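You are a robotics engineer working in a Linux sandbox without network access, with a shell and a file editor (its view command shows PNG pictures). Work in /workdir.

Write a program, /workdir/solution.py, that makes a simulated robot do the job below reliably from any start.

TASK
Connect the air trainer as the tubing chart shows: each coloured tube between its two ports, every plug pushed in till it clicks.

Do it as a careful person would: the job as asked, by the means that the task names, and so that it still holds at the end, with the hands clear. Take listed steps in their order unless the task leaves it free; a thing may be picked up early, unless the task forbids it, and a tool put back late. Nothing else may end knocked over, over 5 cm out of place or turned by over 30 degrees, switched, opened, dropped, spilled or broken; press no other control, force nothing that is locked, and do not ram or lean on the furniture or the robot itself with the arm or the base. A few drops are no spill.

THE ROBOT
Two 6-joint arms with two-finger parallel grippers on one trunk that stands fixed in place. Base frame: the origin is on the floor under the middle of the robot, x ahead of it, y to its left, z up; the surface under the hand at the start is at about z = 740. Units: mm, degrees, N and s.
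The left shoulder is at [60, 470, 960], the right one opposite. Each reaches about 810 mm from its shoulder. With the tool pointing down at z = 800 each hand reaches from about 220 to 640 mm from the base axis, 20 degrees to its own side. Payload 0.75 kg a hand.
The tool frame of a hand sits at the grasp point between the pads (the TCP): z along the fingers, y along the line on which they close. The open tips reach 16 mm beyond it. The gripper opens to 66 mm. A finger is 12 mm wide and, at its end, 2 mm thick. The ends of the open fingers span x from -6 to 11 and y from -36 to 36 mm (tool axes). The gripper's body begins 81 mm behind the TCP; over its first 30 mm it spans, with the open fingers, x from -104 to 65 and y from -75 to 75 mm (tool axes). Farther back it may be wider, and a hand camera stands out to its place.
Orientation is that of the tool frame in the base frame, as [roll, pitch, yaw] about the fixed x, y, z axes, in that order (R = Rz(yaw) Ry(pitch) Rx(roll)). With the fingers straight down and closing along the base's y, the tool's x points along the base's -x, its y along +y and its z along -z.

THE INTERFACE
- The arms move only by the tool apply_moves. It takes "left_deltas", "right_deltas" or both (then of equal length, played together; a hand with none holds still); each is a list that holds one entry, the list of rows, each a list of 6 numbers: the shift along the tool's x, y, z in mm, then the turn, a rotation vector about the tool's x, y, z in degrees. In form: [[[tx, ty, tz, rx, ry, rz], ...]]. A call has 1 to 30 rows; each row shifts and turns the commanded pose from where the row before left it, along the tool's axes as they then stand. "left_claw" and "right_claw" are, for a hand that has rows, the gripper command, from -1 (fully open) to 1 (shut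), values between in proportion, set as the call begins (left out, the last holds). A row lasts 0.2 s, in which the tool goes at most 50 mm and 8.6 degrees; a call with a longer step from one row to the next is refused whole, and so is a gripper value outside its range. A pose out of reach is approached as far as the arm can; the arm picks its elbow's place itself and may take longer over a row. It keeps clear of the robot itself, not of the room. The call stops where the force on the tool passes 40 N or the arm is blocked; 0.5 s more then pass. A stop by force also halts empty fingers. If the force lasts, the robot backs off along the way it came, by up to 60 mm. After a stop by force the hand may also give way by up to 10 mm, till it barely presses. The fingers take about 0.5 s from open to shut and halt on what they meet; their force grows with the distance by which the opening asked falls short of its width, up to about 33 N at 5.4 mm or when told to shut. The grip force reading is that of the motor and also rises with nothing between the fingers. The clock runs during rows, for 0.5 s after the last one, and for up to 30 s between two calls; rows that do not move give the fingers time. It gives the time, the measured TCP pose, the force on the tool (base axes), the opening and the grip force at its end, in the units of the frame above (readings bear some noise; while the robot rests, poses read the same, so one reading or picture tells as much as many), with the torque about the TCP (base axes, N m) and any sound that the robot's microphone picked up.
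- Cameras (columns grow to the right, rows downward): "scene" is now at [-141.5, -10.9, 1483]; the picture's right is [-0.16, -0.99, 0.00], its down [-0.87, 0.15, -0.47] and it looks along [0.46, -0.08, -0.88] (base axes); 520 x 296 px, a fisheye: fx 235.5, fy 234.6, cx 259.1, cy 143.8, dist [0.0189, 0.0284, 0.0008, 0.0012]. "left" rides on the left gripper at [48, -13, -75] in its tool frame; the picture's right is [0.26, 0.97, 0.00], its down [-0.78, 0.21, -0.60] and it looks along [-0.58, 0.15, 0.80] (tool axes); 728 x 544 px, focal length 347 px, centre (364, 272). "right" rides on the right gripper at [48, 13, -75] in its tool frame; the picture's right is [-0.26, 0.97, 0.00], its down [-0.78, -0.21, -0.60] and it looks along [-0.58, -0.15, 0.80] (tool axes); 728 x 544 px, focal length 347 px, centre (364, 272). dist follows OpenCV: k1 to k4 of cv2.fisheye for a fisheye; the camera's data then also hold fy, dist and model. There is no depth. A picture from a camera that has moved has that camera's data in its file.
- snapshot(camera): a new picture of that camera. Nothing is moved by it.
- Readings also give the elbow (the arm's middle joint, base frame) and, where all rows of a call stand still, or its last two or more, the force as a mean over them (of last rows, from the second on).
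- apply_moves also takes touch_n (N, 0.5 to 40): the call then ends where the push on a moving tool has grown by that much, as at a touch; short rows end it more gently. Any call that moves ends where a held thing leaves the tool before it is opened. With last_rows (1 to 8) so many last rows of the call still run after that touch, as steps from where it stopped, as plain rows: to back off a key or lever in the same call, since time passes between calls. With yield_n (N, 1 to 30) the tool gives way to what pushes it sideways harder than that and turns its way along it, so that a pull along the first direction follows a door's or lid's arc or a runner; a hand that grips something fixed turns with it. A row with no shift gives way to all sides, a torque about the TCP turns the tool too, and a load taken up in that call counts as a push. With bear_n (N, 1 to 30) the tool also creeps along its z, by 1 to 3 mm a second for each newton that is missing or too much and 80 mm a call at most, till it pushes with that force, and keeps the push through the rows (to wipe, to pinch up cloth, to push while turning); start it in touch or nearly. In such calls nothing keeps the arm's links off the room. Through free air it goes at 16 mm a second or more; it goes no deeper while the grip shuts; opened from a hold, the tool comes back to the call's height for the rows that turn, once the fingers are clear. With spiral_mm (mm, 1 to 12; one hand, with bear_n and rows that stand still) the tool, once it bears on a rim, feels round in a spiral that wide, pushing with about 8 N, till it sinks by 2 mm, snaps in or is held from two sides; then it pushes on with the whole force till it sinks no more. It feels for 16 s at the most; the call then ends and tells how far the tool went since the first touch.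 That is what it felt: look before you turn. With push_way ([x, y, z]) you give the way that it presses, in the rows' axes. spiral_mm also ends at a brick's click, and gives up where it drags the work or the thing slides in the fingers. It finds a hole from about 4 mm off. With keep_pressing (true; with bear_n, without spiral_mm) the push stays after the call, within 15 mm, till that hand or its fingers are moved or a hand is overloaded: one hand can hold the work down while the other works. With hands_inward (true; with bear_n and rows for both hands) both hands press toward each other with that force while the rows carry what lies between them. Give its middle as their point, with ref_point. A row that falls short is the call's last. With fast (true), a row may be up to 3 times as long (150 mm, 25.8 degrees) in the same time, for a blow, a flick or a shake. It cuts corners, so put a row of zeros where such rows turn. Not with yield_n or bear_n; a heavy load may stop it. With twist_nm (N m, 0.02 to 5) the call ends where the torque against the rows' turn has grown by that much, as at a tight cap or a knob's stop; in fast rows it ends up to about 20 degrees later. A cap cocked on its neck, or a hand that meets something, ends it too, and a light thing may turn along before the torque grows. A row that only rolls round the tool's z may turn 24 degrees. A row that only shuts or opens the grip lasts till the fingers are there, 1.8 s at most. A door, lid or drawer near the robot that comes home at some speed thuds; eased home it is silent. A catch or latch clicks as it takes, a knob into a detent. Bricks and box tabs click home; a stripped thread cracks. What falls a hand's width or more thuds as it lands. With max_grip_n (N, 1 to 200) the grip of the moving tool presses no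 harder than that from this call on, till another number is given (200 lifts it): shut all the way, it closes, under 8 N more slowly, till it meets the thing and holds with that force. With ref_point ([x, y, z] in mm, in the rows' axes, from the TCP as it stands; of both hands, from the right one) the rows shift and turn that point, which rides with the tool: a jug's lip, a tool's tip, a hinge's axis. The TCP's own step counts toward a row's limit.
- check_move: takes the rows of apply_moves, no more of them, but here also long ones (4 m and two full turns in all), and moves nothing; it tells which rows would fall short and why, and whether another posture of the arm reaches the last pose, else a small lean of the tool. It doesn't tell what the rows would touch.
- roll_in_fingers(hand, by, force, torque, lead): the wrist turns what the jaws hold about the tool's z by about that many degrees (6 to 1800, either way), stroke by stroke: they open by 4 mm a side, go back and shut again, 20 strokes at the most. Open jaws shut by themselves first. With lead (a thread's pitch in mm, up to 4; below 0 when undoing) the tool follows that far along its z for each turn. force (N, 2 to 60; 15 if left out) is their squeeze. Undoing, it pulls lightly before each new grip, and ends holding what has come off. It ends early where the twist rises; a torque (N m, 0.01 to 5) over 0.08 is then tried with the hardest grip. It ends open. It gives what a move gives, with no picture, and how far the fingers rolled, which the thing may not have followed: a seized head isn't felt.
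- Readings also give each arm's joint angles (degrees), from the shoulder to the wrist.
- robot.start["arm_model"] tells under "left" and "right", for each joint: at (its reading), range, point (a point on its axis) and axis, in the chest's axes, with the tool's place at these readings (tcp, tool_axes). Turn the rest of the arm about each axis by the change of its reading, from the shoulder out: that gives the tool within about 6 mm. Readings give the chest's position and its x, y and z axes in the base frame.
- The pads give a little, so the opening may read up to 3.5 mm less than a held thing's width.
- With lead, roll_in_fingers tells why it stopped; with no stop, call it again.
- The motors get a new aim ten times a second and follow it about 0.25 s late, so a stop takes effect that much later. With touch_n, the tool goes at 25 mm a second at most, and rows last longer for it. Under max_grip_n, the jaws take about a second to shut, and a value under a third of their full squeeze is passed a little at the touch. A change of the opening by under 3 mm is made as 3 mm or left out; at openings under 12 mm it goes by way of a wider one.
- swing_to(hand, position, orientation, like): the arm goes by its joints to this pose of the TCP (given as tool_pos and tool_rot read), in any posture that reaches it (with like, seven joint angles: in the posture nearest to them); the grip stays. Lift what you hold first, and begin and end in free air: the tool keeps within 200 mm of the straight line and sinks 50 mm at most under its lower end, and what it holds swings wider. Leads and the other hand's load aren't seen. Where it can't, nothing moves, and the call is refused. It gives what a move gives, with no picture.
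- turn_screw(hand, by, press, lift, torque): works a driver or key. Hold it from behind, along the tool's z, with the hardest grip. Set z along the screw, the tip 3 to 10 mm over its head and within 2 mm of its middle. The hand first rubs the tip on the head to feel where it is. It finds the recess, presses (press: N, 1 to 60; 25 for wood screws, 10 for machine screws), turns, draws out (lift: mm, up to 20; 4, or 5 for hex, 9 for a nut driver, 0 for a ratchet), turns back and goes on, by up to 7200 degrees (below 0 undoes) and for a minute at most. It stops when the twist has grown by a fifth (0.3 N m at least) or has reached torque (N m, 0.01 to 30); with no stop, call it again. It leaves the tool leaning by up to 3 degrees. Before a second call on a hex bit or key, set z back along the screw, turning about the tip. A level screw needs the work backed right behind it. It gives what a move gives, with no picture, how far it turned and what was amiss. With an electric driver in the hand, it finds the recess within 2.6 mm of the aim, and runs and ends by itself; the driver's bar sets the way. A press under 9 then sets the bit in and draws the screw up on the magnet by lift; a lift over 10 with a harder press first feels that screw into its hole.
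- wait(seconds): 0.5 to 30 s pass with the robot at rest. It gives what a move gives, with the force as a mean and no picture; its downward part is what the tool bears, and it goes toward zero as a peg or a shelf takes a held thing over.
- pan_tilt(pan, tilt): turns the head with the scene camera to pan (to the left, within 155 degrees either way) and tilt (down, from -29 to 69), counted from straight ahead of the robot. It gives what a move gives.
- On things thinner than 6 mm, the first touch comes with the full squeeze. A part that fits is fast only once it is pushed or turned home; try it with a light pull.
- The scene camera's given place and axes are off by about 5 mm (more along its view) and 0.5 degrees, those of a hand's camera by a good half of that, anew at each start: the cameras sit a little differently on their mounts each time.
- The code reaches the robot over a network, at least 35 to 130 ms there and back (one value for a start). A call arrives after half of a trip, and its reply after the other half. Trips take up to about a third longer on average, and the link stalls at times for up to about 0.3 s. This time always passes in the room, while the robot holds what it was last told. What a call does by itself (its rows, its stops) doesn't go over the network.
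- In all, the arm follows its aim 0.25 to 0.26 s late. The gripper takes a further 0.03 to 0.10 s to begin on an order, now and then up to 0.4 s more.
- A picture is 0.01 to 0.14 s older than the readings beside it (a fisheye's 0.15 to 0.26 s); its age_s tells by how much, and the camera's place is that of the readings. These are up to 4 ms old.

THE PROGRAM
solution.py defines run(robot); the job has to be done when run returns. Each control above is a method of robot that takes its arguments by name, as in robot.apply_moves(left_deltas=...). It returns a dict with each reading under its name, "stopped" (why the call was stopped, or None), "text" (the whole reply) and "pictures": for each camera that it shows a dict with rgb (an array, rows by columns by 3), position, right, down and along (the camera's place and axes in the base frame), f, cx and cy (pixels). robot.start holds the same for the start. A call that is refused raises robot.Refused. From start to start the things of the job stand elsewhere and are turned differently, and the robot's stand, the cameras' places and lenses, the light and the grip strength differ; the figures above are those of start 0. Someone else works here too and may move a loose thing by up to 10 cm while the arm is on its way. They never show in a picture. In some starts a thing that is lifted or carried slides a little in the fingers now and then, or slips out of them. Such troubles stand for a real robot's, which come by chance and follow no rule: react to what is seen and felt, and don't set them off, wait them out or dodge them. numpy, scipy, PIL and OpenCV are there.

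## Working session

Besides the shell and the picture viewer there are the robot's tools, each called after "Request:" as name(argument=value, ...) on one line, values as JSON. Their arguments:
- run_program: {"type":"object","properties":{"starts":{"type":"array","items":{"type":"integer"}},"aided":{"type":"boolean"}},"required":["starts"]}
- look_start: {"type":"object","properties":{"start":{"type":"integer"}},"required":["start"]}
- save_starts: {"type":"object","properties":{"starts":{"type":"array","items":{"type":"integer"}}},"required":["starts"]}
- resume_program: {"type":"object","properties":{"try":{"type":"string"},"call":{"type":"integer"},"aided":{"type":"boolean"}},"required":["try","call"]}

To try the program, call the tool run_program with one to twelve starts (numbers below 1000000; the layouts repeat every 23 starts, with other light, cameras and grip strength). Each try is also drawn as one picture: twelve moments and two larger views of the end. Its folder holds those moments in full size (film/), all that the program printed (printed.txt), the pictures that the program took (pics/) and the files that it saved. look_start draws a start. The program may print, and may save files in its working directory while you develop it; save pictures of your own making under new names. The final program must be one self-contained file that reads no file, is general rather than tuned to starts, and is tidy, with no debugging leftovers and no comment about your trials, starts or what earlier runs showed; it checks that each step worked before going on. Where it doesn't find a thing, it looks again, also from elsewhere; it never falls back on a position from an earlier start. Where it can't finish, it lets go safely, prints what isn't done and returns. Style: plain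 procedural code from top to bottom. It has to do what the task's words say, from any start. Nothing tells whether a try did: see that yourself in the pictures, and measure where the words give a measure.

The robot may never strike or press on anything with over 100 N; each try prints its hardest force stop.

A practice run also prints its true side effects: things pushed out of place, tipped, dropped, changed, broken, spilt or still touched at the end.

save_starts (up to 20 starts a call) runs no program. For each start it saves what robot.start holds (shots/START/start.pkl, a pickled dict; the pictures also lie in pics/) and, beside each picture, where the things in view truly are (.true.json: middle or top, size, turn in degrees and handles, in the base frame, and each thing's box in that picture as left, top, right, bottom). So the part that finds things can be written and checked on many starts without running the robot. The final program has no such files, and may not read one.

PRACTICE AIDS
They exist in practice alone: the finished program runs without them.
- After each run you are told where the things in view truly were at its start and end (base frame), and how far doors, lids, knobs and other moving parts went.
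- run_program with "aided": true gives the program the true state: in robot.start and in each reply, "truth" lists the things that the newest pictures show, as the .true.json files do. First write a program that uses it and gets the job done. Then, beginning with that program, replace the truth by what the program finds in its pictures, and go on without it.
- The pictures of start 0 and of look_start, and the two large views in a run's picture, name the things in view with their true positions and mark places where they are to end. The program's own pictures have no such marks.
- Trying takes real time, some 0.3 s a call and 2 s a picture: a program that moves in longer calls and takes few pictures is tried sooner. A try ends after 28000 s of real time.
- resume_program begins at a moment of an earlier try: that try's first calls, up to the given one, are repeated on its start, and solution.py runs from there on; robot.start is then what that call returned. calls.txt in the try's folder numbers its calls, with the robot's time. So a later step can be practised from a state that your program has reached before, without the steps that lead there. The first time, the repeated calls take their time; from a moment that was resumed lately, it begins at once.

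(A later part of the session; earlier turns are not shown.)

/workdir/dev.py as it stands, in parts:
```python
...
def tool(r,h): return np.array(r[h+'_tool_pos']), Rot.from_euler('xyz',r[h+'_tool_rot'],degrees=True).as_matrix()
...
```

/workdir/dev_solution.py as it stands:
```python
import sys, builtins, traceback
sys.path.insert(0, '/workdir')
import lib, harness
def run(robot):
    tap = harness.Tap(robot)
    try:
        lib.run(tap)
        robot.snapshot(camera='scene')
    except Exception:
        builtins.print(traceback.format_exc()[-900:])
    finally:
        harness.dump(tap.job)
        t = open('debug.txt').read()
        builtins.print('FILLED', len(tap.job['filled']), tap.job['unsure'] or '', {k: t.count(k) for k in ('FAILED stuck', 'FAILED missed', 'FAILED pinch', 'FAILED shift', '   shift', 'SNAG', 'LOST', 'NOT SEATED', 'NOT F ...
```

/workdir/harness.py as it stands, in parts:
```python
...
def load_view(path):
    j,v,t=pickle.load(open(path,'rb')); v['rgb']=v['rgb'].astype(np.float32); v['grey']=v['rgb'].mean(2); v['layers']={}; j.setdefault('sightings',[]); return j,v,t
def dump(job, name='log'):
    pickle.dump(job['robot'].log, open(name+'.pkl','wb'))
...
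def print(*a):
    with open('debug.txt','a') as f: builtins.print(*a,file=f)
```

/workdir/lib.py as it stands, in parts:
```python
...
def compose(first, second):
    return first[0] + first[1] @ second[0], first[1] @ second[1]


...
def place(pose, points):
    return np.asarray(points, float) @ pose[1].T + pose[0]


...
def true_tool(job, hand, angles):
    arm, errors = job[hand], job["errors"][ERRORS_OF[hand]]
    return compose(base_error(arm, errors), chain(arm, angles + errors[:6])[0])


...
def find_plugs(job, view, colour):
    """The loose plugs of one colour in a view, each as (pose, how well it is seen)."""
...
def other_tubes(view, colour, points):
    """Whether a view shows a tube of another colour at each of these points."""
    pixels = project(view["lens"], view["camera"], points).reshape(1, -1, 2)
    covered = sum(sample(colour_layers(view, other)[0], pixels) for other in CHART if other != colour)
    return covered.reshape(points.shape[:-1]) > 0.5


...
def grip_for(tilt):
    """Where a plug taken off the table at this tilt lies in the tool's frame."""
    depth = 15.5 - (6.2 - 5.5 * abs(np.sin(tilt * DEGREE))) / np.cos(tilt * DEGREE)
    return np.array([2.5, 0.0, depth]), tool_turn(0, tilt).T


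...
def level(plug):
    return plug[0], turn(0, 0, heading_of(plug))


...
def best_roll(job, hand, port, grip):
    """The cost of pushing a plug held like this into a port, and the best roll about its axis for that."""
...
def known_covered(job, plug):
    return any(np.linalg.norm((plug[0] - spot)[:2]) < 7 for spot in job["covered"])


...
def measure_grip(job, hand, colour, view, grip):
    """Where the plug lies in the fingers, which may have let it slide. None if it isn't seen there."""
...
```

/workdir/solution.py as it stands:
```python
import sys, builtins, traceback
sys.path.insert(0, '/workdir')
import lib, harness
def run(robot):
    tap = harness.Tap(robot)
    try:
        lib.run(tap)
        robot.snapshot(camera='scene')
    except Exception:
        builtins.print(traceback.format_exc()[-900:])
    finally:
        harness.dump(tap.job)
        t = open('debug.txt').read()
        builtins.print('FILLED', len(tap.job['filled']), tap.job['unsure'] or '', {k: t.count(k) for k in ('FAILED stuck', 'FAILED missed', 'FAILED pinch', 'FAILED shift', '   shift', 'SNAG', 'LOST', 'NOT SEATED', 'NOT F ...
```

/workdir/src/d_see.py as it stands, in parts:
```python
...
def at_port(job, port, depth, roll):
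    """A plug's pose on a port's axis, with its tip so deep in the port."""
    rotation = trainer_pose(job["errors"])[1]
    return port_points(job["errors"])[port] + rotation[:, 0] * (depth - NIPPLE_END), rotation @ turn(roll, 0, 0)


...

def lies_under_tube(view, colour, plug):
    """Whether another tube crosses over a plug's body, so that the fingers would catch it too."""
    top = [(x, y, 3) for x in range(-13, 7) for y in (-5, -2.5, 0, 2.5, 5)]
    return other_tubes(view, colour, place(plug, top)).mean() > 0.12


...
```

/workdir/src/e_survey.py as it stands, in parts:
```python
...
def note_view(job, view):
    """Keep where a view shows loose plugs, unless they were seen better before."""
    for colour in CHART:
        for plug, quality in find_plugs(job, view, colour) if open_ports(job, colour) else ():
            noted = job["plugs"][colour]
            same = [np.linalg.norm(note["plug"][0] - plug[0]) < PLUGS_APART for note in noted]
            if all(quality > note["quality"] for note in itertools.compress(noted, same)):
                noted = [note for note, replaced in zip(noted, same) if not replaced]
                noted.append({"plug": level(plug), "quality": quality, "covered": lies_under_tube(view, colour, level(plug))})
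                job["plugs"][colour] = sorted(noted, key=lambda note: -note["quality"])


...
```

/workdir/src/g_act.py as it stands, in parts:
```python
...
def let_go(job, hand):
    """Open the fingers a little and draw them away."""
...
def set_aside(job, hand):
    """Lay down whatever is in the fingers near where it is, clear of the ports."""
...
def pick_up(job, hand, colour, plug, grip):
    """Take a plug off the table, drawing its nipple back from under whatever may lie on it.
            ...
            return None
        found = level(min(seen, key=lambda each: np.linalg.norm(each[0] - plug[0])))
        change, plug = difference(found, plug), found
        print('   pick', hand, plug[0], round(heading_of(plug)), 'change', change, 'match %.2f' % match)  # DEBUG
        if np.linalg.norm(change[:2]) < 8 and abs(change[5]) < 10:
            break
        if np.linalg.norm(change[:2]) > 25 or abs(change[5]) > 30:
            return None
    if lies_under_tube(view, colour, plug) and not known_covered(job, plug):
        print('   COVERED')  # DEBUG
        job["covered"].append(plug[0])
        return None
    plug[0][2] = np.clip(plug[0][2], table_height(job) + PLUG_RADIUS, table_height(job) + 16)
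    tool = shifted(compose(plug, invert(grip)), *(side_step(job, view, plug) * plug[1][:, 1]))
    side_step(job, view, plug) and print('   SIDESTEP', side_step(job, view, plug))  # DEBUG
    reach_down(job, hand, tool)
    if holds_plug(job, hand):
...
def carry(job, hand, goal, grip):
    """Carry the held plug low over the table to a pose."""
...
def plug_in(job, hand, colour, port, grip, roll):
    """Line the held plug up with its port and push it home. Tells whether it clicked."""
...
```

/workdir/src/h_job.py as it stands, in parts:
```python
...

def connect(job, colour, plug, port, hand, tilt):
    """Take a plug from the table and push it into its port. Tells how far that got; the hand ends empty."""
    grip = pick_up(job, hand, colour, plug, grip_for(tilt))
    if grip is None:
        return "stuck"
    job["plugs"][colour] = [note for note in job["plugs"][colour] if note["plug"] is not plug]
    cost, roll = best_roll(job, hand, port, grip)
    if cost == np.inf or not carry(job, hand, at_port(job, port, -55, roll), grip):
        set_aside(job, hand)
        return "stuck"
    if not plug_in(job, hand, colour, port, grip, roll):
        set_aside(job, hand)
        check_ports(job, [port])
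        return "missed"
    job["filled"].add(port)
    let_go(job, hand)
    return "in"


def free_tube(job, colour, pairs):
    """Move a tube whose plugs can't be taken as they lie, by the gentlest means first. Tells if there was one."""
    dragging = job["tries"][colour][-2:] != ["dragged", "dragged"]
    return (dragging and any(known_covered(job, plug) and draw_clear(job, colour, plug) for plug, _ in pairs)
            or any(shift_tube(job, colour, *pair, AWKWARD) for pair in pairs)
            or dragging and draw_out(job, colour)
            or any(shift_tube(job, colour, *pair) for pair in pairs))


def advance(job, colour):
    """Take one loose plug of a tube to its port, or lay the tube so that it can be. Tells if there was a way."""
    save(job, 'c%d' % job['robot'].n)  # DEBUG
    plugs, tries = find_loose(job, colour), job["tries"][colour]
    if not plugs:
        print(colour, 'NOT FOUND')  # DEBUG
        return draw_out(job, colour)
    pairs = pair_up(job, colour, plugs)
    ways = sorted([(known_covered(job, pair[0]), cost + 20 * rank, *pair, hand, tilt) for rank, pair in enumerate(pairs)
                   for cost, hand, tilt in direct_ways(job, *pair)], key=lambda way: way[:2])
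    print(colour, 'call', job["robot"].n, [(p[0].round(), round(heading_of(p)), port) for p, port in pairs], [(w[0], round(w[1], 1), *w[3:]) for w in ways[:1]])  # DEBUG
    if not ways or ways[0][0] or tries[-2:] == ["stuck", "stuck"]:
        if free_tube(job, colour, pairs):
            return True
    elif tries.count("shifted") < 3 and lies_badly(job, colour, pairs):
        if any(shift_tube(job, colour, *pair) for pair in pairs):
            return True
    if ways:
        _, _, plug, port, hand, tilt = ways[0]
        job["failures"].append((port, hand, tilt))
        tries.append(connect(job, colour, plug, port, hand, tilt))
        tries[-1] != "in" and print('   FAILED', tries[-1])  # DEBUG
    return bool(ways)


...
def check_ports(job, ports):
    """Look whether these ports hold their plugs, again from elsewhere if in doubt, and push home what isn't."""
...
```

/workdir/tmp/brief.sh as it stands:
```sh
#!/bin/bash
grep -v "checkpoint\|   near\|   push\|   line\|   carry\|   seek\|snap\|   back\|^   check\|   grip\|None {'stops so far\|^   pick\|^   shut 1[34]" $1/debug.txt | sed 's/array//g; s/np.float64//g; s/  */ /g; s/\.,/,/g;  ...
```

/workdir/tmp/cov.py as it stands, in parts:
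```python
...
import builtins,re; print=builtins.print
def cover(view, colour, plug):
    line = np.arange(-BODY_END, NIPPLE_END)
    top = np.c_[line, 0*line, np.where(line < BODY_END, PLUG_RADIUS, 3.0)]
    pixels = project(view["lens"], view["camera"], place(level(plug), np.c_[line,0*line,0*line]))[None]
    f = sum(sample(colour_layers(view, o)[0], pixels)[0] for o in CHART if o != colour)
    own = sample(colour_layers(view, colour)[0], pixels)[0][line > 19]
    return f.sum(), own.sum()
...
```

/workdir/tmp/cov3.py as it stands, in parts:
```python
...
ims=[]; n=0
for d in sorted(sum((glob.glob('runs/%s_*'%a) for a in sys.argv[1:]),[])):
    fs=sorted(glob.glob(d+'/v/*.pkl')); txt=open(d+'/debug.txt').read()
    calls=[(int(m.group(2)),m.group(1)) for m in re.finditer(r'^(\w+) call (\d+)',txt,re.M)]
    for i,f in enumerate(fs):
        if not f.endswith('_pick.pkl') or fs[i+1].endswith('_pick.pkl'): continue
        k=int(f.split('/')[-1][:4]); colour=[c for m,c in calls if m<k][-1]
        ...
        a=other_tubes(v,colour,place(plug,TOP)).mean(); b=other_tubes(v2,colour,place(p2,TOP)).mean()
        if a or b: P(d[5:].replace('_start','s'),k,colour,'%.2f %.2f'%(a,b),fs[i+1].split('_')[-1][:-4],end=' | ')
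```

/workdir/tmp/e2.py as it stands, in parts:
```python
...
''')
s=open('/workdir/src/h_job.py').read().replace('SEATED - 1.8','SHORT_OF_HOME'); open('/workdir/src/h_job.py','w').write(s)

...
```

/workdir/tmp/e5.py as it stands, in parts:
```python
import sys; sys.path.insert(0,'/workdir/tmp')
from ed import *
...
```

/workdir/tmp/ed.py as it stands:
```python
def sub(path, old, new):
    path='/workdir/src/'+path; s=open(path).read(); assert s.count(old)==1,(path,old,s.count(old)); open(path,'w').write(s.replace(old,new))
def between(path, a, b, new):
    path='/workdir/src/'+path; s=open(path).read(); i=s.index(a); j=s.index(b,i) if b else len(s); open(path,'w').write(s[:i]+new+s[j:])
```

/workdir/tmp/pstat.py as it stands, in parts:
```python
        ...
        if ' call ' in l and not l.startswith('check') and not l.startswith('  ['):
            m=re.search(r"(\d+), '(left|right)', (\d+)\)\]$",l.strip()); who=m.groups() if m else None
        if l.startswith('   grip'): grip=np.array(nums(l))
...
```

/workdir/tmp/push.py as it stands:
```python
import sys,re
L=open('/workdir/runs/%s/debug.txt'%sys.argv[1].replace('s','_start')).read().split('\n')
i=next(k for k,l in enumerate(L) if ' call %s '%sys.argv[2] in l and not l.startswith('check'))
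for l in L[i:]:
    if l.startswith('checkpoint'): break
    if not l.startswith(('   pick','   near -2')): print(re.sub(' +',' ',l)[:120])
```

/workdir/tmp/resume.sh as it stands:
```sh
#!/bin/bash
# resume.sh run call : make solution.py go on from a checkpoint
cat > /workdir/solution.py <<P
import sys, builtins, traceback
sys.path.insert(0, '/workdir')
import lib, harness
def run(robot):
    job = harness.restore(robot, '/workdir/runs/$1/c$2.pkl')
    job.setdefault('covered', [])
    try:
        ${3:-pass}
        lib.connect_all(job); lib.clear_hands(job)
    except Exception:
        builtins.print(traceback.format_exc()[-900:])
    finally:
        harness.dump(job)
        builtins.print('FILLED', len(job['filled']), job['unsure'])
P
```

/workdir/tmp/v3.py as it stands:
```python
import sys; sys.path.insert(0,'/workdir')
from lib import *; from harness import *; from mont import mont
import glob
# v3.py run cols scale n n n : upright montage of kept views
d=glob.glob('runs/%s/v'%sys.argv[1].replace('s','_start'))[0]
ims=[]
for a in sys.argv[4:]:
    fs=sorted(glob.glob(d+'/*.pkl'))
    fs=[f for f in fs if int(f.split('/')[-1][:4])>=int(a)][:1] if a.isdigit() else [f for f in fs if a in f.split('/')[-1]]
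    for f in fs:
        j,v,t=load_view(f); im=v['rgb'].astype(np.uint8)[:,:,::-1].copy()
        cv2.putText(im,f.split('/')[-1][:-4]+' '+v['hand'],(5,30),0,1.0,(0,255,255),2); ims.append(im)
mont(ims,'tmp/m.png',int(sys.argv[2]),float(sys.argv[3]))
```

```bash
cd /workdir && cat > tmp/cov4.py <<'E'
import sys; sys.path.insert(0,'/workdir')
import builtins
from lib import *; from harness import *
import glob,re
P=builtins.print
out=[]
for d in sorted(sum((glob.glob('runs/%s_*'%a) for a in sys.argv[1:]),[])):
    fs=sorted(glob.glob(d+'/v/*.pkl')); txt=open(d+'/debug.txt').read()
    calls=[(int(m.group(2)),m.group(1),m.start()) for m in re.finditer(r'^(\w+) call (\d+)',txt,re.M)]
    for i,f in enumerate(fs):
        if not f.endswith('_held.pkl'): continue
        k=int(f.split('/')[-1][:4]); idx=[n for n,(m,c,_) in enumerate(calls) if m<k][-1]; colour=calls[idx][1]
        seg=txt[calls[idx][2]:calls[idx+1][2] if idx+1<len(calls) else None]
        res='missed' if 'FAILED missed' in seg else 'stuck' if 'FAILED stuck' in seg else 'in'
        tilt=int(re.search(r"'(left|right)', (\d+)\)\]",seg).group(2))
        j,v,t=load_view(f); j.setdefault('filled',set())
        g=measure_grip(j,v['hand'],colour,v,grip_for(tilt)) 
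        seen=g is not None
        if g is None: g=grip_for(tilt)
        plug=compose(true_tool(j,v['hand'],v['angles']),g)
        TOP=np.array([(x,y,3) for x in range(-13,14) for y in (-5,-2.5,0,2.5,5)],float)
        a=other_tubes(v,colour,place(plug,TOP)).mean()
        NIP=np.array([(x,y,0) for x in range(14,28) for y in (-1.5,0,1.5)],float)
        b=other_tubes(v,colour,place(plug,NIP)).mean()
        out.append((d[5:].replace('_start','s'),k,colour,res,seen,a,b))
pickle.dump(out,open('tmp/cov4.pkl','wb'))
P(len(out), {r:sum(o[3]==r for o in out) for r in ('in','missed','stuck')})
for o in out:
    if o[5]>0.02 or o[6]>0.1 or o[3]!='in': P(*o[:5],'%.2f %.2f'%o[5:])
E
python3 tmp/cov4.py 031 033 037 038 039
```

```text
385 {'in': 364, 'missed': 15, 'stuck': 6}
031s0 330 yellow in True 0.03 0.05
031s12 191 red missed True 0.00 0.00
031s12 412 yellow missed True 0.00 0.00
031s13 394 yellow missed True 0.00 0.00
031s15 387 blue missed True 0.00 0.00
031s15 536 blue missed True 0.00 0.00
031s16 121 orange in True 0.03 0.02
031s22 387 yellow stuck True 0.00 0.00
031s22 407 yellow stuck True 0.00 0.00
031s6 450 blue missed True 0.00 0.00
031s6 498 blue missed True 0.00 0.00
033s23 320 yellow missed True 0.00 0.00
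033s27 280 red missed True 0.42 0.93
033s27 338 red stuck False 0.06 0.12
037s35 191 red missed True 0.00 0.00
037s43 151 orange in True 0.07 0.00
037s44 88 green stuck False 0.00 0.00
037s44 593 blue stuck True 0.00 0.00
039s50 380 yellow stuck False 0.21 0.45
039s50 396 yellow missed True 0.21 0.48
039s50 430 yellow missed True 0.21 0.48
039s50 461 yellow missed True 0.00 0.00
039s50 487 yellow missed True 0.00 0.00
039s50 655 blue missed True 0.00 0.00
```

```bash
cd /workdir && python3 tmp/v3.py 039s50 4 0.55 370 372 380 396 454 461 466 468 487 493 647 655 660 662 669 671; python3 tmp/push.py 039s50 452; python3 tmp/push.py 039s50 645
```

```text
yellow call 452 [(array([438., 160., 745.]), 42, 3)] [(False, np.float64(3.8), 3, 'left', 28)]
 shut 13.9 miss [-0.3 -0.2 0.3 -0. 0.2 0. ]
 grip [ 3. -0.2 -4. -3.3 14.9 -0.2]
 line -38 False grip change [ -2.2 -0.5 3.8 2.1 -16.2 0.3] tip [-43.9 -6.4 9.6]
 check [3] {2: 13.4, 3: 0.0, 4: 14.4}
 FAILED missed
blue call 645 [(array([ 395., -105., 748.]), -7, 8)] [(False, np.float64(0.0), 8, 'right', 21)]
 shut 15.5 miss [ 1.9 1.3 2.6 0.3 -0.2 0.6]
 grip [ 4.5 1.4 -2.9 1.6 1.2 1.7]
 line -38 True grip change [3.1 0.6 2.7 1.5 4.8 4. ] tip [-39.1 1. -4.2]
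 check [8] {8: 0.0, 7: 13.9}
 FAILED missed
```

View /workdir/tmp/m.png

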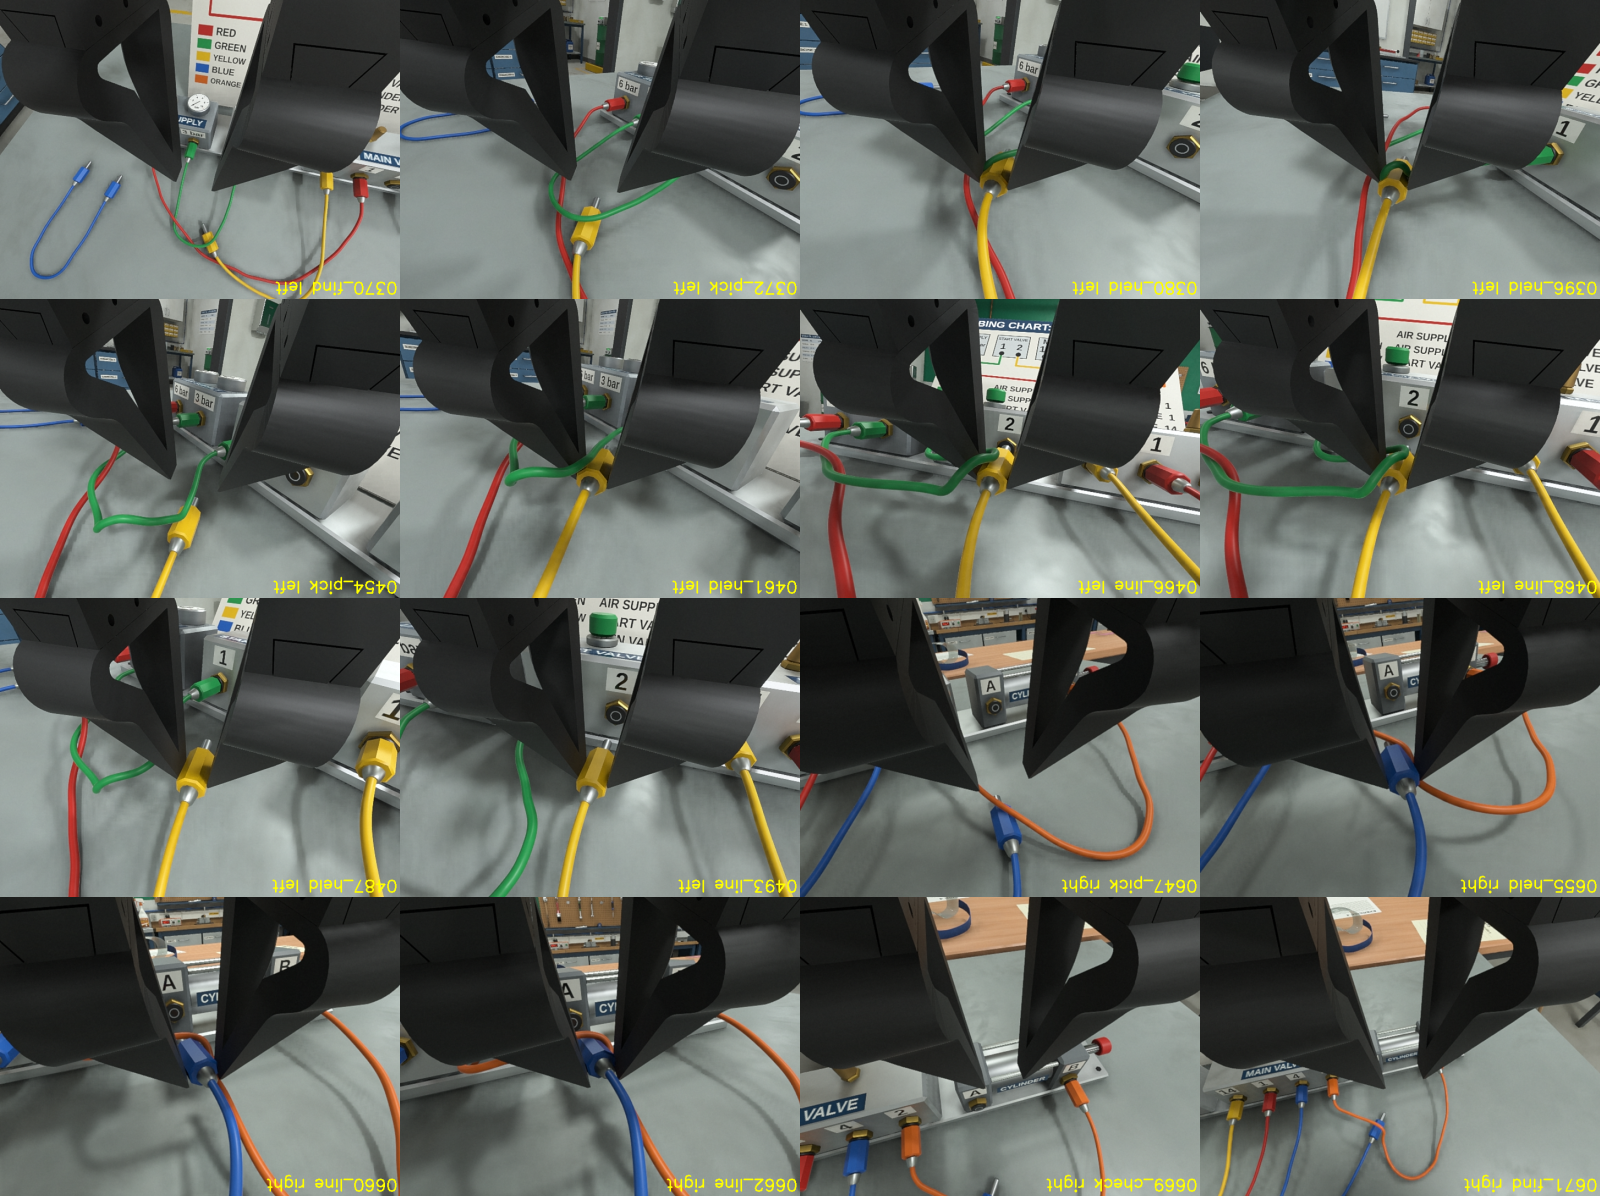

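```bash
cd /workdir && cat > tmp/cov5.py <<'E'
import sys; sys.path.insert(0,'/workdir')
import builtins
from lib import *; from harness import *
import glob,re
P=builtins.print
out=[]
def grid(xs,ys,z): return np.array([(x,y,z) for x in xs for y in ys],float)
BODYT=grid(range(-13,7),(-5,-2.5,0,2.5,5),3); FRONT=grid(range(7,14),(-5,-2.5,0,2.5,5),3); NIP=grid(range(14,28),(-1.5,0,1.5),0)
FING=[grid(range(-7,8,2),s*np.arange(9,16,2),-4.5) for s in (1,-1)]
AROUND=grid(range(-4,28),(-5,-2.5,0,2.5,5),3)
for d in sorted(sum((glob.glob('runs/%s_*'%a) for a in sys.argv[1:]),[])):
    fs=sorted(glob.glob(d+'/v/*.pkl')); txt=open(d+'/debug.txt').read()
    calls=[(int(m.group(2)),m.group(1),m.start()) for m in re.finditer(r'^(\w+) call (\d+)',txt,re.M)]
    for i,f in enumerate(fs):
        if not f.endswith('_pick.pkl') or fs[i+1].endswith('_pick.pkl'): continue
        k=int(f.split('/')[-1][:4]); idx=[n for n,(m,c,_) in enumerate(calls) if m<k][-1]; colour=calls[idx][1]
        seg=txt[calls[idx][2]:calls[idx+1][2] if idx+1<len(calls) else None]
        res='missed' if 'FAILED missed' in seg else 'stuck' if 'FAILED stuck' in seg else 'in'
        tilt=int(re.search(r"'(left|right)', (\d+)\)\]",seg).group(2))
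        j,v,t=load_view(f); tool=true_tool(j,v['hand'],v['angles'])
        seen=[p for p,_ in find_plugs(j,v,colour)]
        if not seen: continue
        plug=level(min(seen,key=lambda p:np.linalg.norm((p[0]-tool[0])[:2])))
        feats=[other_tubes(v,colour,place(plug,p)).mean() for p in (BODYT,FRONT,NIP)]+[max(other_tubes(v,colour,place(plug,p)).mean() for p in FING)]
        for tag in ('_held.pkl','_line.pkl'):
            g=[x for x in fs[i+1:i+3] if x.endswith(tag)]
            if not g: feats.append(-1); continue
            j2,v2,_=load_view(g[0]); gr=measure_grip(j2,v2['hand'],colour,v2,grip_for(tilt)) or grip_for(tilt)
            feats.append(other_tubes(v2,colour,place(compose(true_tool(j2,v2['hand'],v2['angles']),gr),AROUND)).mean())
        out.append((d[5:].replace('_start','s'),k,colour,res,feats))
pickle.dump(out,open('tmp/cov5.pkl','wb'))
P(len(out), {r:sum(o[3]==r for o in out) for r in ('in','missed','stuck')})
P('body front nipple finger held line')
for o in out:
    if max(o[4])>0.06 or o[3]!='in': P(*o[:4],' '.join('%.2f'%x for x in o[4]))
E
python3 tmp/cov5.py 031 033 037 038 039
```

```text
393 {'in': 363, 'missed': 15, 'stuck': 15}
body front nipple finger held line
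031s0 323 yellow in 0.00 0.00 0.00 0.03 0.09 0.03
031s0 564 blue stuck 0.00 0.00 0.00 0.00 -1.00 -1.00
031s10 159 orange in 0.00 0.00 0.00 0.09 0.00 0.00
031s11 474 blue in 0.00 0.00 0.00 0.41 0.00 0.00
031s12 184 red missed 0.00 0.00 0.00 0.00 0.00 0.00
031s12 375 yellow stuck 0.17 0.00 0.00 0.25 -1.00 -1.00
031s12 405 yellow missed 0.00 0.00 0.00 0.00 0.00 0.00
031s13 84 green in 0.00 0.00 0.00 0.00 0.06 0.00
031s13 349 yellow stuck 0.01 0.00 0.00 0.12 -1.00 -1.00
031s13 386 yellow missed 0.01 0.00 0.00 0.19 0.01 0.00
031s13 414 yellow in 0.00 0.00 0.00 0.09 0.00 0.00
031s15 381 blue missed 0.00 0.00 0.00 0.00 0.00 0.00
031s15 530 blue missed 0.00 0.00 0.00 0.00 0.00 0.00
031s16 150 orange in 0.00 0.00 0.00 0.00 0.00 0.07
031s19 77 green in 0.00 0.00 0.00 0.19 0.00 0.00
031s19 388 blue in 0.00 0.00 0.00 0.00 0.08 0.00
031s20 320 yellow in 0.00 0.00 0.00 0.00 0.09 0.00
031s20 424 blue in 0.00 0.00 0.00 0.00 0.10 0.00
031s22 379 yellow stuck 0.10 0.00 0.00 0.31 0.00 -1.00
031s22 401 yellow stuck 0.00 0.00 0.00 0.00 0.00 -1.00
031s22 456 yellow in 0.00 0.00 0.02 0.75 0.05 0.00
031s6 108 orange in 0.00 0.00 0.00 0.00 0.00 0.12
031s6 408 blue in 0.00 0.00 0.48 0.00 0.00 0.00
031s6 443 blue missed 0.00 0.00 0.05 0.00 0.03 0.00
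031s6 491 blue missed 0.00 0.00 0.00 0.00 0.00 0.00
033s23 314 yellow missed 0.00 0.00 0.00 0.00 0.00 0.28
033s23 338 yellow in 0.00 0.00 0.00 0.00 0.00 0.07
033s24 142 orange in 0.00 0.00 0.00 0.00 0.11 0.00
033s25 392 blue in 0.00 0.23 0.50 0.00 0.14 0.17
033s27 273 red missed 0.02 0.20 0.36 0.81 0.41 0.22
033s27 330 red stuck 0.00 0.00 0.00 0.00 0.14 -1.00
033s27 346 red stuck 0.02 0.00 0.00 0.34 -1.00 -1.00
033s27 383 red in 0.00 0.00 0.00 0.50 0.00 0.00
033s27 556 blue in 0.00 0.00 0.14 0.00 0.06 0.00
033s28 404 blue in 0.00 0.00 0.26 0.00 0.07 0.00
033s29 391 blue in 0.00 0.00 0.12 0.00 0.07 0.00
033s30 478 blue in 0.00 0.00 0.00 0.47 0.09 0.00
033s31 84 green in 0.00 0.00 0.00 0.59 0.12 0.00
033s31 295 yellow in 0.00 0.00 0.52 0.00 0.03 0.00
033s31 400 blue in 0.00 0.00 0.00 0.00 0.08 0.00
033s33 158 orange in 0.00 0.00 0.00 0.09 0.00 0.00
033s33 336 yellow in 0.00 0.00 0.00 0.66 0.00 0.00
033s34 419 blue in 0.00 0.06 0.60 0.00 0.05 0.00
033s34 455 blue in 0.00 0.00 0.36 0.00 0.00 0.00
037s35 184 red missed 0.00 0.00 0.00 0.00 0.00 0.00
037s35 387 yellow in 0.00 0.00 0.00 0.50 0.01 0.00
037s36 80 green in 0.00 0.00 0.00 0.00 0.10 0.00
037s36 296 yellow in 0.00 0.00 0.00 0.69 0.01 0.00
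037s36 331 yellow in 0.00 0.00 0.00 0.25 0.01 0.00
037s39 333 yellow in 0.00 0.00 0.00 0.00 0.07 0.00
037s40 401 blue in 0.00 0.00 0.38 0.00 0.09 0.00
037s40 432 blue stuck 0.00 0.00 0.00 0.03 -1.00 -1.00
037s42 76 green in 0.00 0.00 0.00 0.19 0.00 0.00
037s43 420 blue in 0.00 0.00 0.00 0.00 0.10 0.00
037s43 454 blue stuck 0.27 0.00 0.00 0.41 -1.00 -1.00
037s44 82 green stuck 0.00 0.00 0.00 0.41 0.00 -1.00
037s44 316 yellow in 0.00 0.00 0.00 0.09 0.00 0.00
037s44 415 blue stuck 0.27 0.00 0.00 0.44 -1.00 -1.00
037s44 452 blue stuck 0.09 0.51 0.00 0.00 -1.00 -1.00
037s44 587 blue stuck 0.00 0.00 0.00 0.00 0.00 -1.00
037s45 332 yellow in 0.00 0.00 0.00 0.38 0.00 0.00
037s45 400 blue in 0.00 0.09 0.50 0.00 0.01 0.00
037s50 387 yellow in 0.00 0.00 0.00 0.00 0.07 0.00
039s50 372 yellow stuck 0.13 0.20 0.00 0.22 0.26 -1.00
039s50 388 yellow missed 0.09 0.46 0.02 0.41 0.23 0.24
039s50 413 yellow stuck 0.04 0.43 0.00 0.12 -1.00 -1.00
039s50 424 yellow missed 0.00 0.29 0.45 0.00 0.34 0.33
039s50 454 yellow missed 0.11 0.40 0.05 0.41 0.00 0.12
039s50 479 yellow missed 0.00 0.00 0.00 0.00 0.00 0.00
039s50 612 blue in 0.00 0.00 0.00 0.00 0.09 0.00
039s50 647 blue missed 0.01 0.40 0.71 0.38 0.11 0.00
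```

```bash
cd /workdir && cat tmp/ed.py && python3 - <<'E'
import sys; sys.path.insert(0,'tmp')
from ed import *
sub('src/d_see.py','''def lies_under_tube(view, colour, plug):
    """Whether another tube crosses over a plug's body, so that the fingers would catch it too."""
    top = [(x, y, 3) for x in range(-13, 7) for y in (-5, -2.5, 0, 2.5, 5)]
    return other_tubes(view, colour, place(plug, top)).mean() > 0.12
''','''def cover(view, colour, plug):
    """The share of a plug's body that lies under other tubes, which the fingers would catch along with it."""
    top = [(x, y, 3) for x in range(-13, 14) for y in (-5, -2.5, 0, 2.5, 5)]
    return other_tubes(view, colour, place(plug, top)).mean()
''')
sub('src/e_survey.py','''"covered": lies_under_tube(view, colour, level(plug))})''','''"covered": cover(view, colour, level(plug)) > 0.1})''')
sub('src/g_act.py','''    if lies_under_tube(view, colour, plug) and not known_covered(job, plug):''','''    if cover(view, colour, plug) > 0.05 and not known_covered(job, plug):''')
sub('src/h_job.py','''    if not ways or ways[0][0] or tries[-2:] == ["stuck", "stuck"]:''','''    if not ways or ways[0][0] or tries[-2:] == ["failed", "failed"]:''')
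E
grep -n '"stuck"\|"missed"\|"in"' src/*.py
```

```text
def sub(path, old, new):
    path='/workdir/src/'+path; s=open(path).read(); assert s.count(old)==1,(path,old,s.count(old)); open(path,'w').write(s.replace(old,new))
def between(path, a, b, new):
    path='/workdir/src/'+path; s=open(path).read(); i=s.index(a); j=s.index(b,i) if b else len(s); open(path,'w').write(s[:i]+new+s[j:])
src/h_job.py:9:        return "stuck"
src/h_job.py:14:        return "stuck"
src/h_job.py:18:        return "missed"
src/h_job.py:21:    return "in"
src/h_job.py:44:    if not ways or ways[0][0] or tries[-2:] == ["stuck", "stuck"]:
src/h_job.py:54:        tries[-1] != "in" and print('   FAILED', tries[-1])  # DEBUGTraceback (most recent call last):
  File "<stdin>", line 3, in <module>
  File "/workdir/tmp/ed.py", line 2, in sub
    path='/workdir/src/'+path; s=open(path).read(); assert s.count(old)==1,(path,old,s.count(old)); open(path,'w').write(s.replace(old,new))
                                 ~~~~^^^^^^
FileNotFoundError: [Errno 2] No such file or directory: '/workdir/src/src/d_see.py'
```

```bash
cd /workdir && python3 - <<'E'
import sys; sys.path.insert(0,'tmp')
from ed import *
sub('d_see.py','''def lies_under_tube(view, colour, plug):
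    """Whether another tube crosses over a plug's body, so that the fingers would catch it too."""
    top = [(x, y, 3) for x in range(-13, 7) for y in (-5, -2.5, 0, 2.5, 5)]
    return other_tubes(view, colour, place(plug, top)).mean() > 0.12
''','''def cover(view, colour, plug):
    """The share of a plug's body that lies under other tubes, which the fingers would catch along with it."""
    top = [(x, y, 3) for x in range(-13, 14) for y in (-5, -2.5, 0, 2.5, 5)]
    return other_tubes(view, colour, place(plug, top)).mean()
''')
sub('e_survey.py','''"covered": lies_under_tube(view, colour, level(plug))})''','''"covered": cover(view, colour, level(plug)) > 0.1})''')
sub('g_act.py','''    if lies_under_tube(view, colour, plug) and not known_covered(job, plug):''','''    if cover(view, colour, plug) > 0.05 and not known_covered(job, plug):''')
sub('h_job.py','''    if not ways or ways[0][0] or tries[-2:] == ["stuck", "stuck"]:''','''    if not ways or ways[0][0] or tries[-2:] == ["failed", "failed"]:''')
between('h_job.py','def connect(job','def free_tube','''def connect(job, colour, plug, port, hand, tilt):
    """Take a plug from the table and push it into its port. Tells whether it clicked; the hand ends empty."""
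    grip = pick_up(job, hand, colour, plug, grip_for(tilt))
    if grip is None:
        print('   FAILED stuck')  # DEBUG
        return False
    job["plugs"][colour] = [note for note in job["plugs"][colour] if note["plug"] is not plug]
    cost, roll = best_roll(job, hand, port, grip)
    if cost == np.inf or not carry(job, hand, at_port(job, port, -55, roll), grip):
        set_aside(job, hand)
        print('   FAILED stuck')  # DEBUG
        return False
    if not plug_in(job, hand, colour, port, grip, roll):
        set_aside(job, hand)
        check_ports(job, [port])
        print('   FAILED missed')  # DEBUG
        return False
    job["filled"].add(port)
    let_go(job, hand)
    return True


''')
sub('h_job.py','''        tries.append(connect(job, colour, plug, port, hand, tilt))
        tries[-1] != "in" and print('   FAILED', tries[-1])  # DEBUG
''','''        tries.append("connected" if connect(job, colour, plug, port, hand, tilt) else "failed")
''')
E
./build.sh && tmp/resume.sh 039_start50 367 && cat solution.py | head -8; head -5 runs/039_start50/calls.txt; grep -n "^36[5-9]" runs/039_start50/calls.txt | cut -c1-150
```

```text
import sys, builtins, traceback
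sys.path.insert(0, '/workdir')
import lib, harness
def run(robot):
    job = harness.restore(robot, '/workdir/runs/039_start50/c367.pkl')
    job.setdefault('covered', [])
    try:
        pass
1 2.8 s apply_moves
2 5.0 s apply_moves
3 5.1 s snapshot
4 6.7 s apply_moves
5 6.8 s snapshot
365:365 422.5 s apply_moves
366:366 423.5 s apply_moves
367:367 425.1 s apply_moves
368:368 425.9 s apply_moves
369:369 427.7 s apply_moves
```

Request:
resume_program(try="039_start50", call=367)

```text
start 50: the program ran to its end; ended at 638 s after 170 calls; force stops 0; side effects: none; picture: runs/040_start50/film.png
truly, at the start (base frame, mm): red link tube middle [329.0, 142.0, 744.0]; red tube plug middle [479.0, 153.0, 747.0], turned -117.0 degrees; red tube plug middle [411.0, 18.0, 747.0], turned -114.0 degrees; green link tube middle [307.0, 94.0, 745.0]; green tube plug middle [378.0, 164.0, 747.0], turned -63.0 degrees; green tube plug middle [399.0, 92.0, 748.0], turned -68.0 degrees; yellow link tube middle [366.0, -252.0, 743.0]; yellow tube plug middle [460.0, -235.0, 747.0], turned -100.0 degrees; yellow tube plug middle [447.0, -302.0, 747.0], turned -100.0 degrees; blue link tube middle [335.0, 433.0, 743.0]; blue tube plug middle [433.0, 452.0, 747.0], turned -99.0 degrees; blue tube plug middle [422.0, 385.0, 747.0], turned -99.0 degrees; orange link tube middle [299.0, -169.0, 743.0]; orange tube plug middle [382.0, -94.0, 747.0], turned -65.0 degrees; orange tube plug middle [410.0, -155.0, 747.0], turned -65.0 degrees; start valve button middle [567.0, 163.0, 830.0], slid to -0.0 (shut 0.0, open 5.0)
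truly, at the end (base frame, mm): red link tube middle [402.0, 163.0, 757.0]; red tube plug middle [509.0, 322.0, 780.0], turned -90.0 degrees; red tube plug middle [509.0, 13.0, 780.0], turned -90.0 degrees; green link tube middle [423.0, 230.0, 765.0]; green tube plug middle [509.0, 268.0, 780.0], turned -90.0 degrees; green tube plug middle [509.0, 188.0, 780.0], turned -90.0 degrees; yellow link tube middle [423.0, 101.0, 766.0]; yellow tube plug middle [509.0, 137.0, 780.0], turned -90.0 degrees; yellow tube plug middle [509.0, 59.0, 780.0], turned -90.0 degrees; blue link tube middle [419.0, -92.0, 766.0]; blue tube plug middle [509.0, -33.0, 780.0], turned -90.0 degrees; blue tube plug middle [509.0, -147.0, 780.0], turned -90.0 degrees; orange link tube middle [412.0, -166.0, 761.0]; orange tube plug middle [509.0, -79.0, 780.0], turned -90.0 degrees; orange tube plug middle [509.0, -253.0, 780.0], turned -90.0 degrees
truly, parts that move: start valve button slides from 0 (shut) to 5 (open) mm: -0 at the start, -0 to -0 on the way, -0 at the end
FILLED 10 set()
```

```bash
cd /workdir && tmp/brief.sh runs/040_start50; cp dev_solution.py solution.py
```

```text
yellow call 370 [[379, 207, 753], 39, 3] [False, 0.0, 3, 'left', 21]
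 COVERED
 FAILED stuck
yellow call 375 [[380, 207, 751], 39, 3] [True, 0.8, 3, 'left', 28]
 draw left 64 [338.6 136.3 743.2] -103 cost 9.3 to [308.2 92.5 15. ]
 aside [ 0.5, -0.1, 0. ], 1.0
 shut 2.8 miss [ 2.1 -1. 3.7 -0.4 -0.3 0. ]
yellow call 397 [[332, 161, 749], 94, 3] [False, 2.5, 3, 'left', 13]
blue call 431 [[414, 386, 751], -9, 8, [424, 453, 749], -9, 6] [False, 32.5, 6, 'left', 13]
 traced 47 plans 4 crossing 0
 shift left whole 136 [271.4 428.9 743.2] 286 -16 cost 1.6 to [431. -48.2 740.2]
 aside [ 0.5, 0.1, -0. ], -3.0
 shut 2.2 miss [ 0.7 -1. 0.9 -0.3 0. -0. ]
blue call 465 [[398, -81, 748], 9, 8, [427, -61, 750], -11, 6] [False, 0.0, 8, 'right', 21]
blue call 497 [[430, -55, 748], 41, 6] [False, 0.5, 6, 'right', 21]
```

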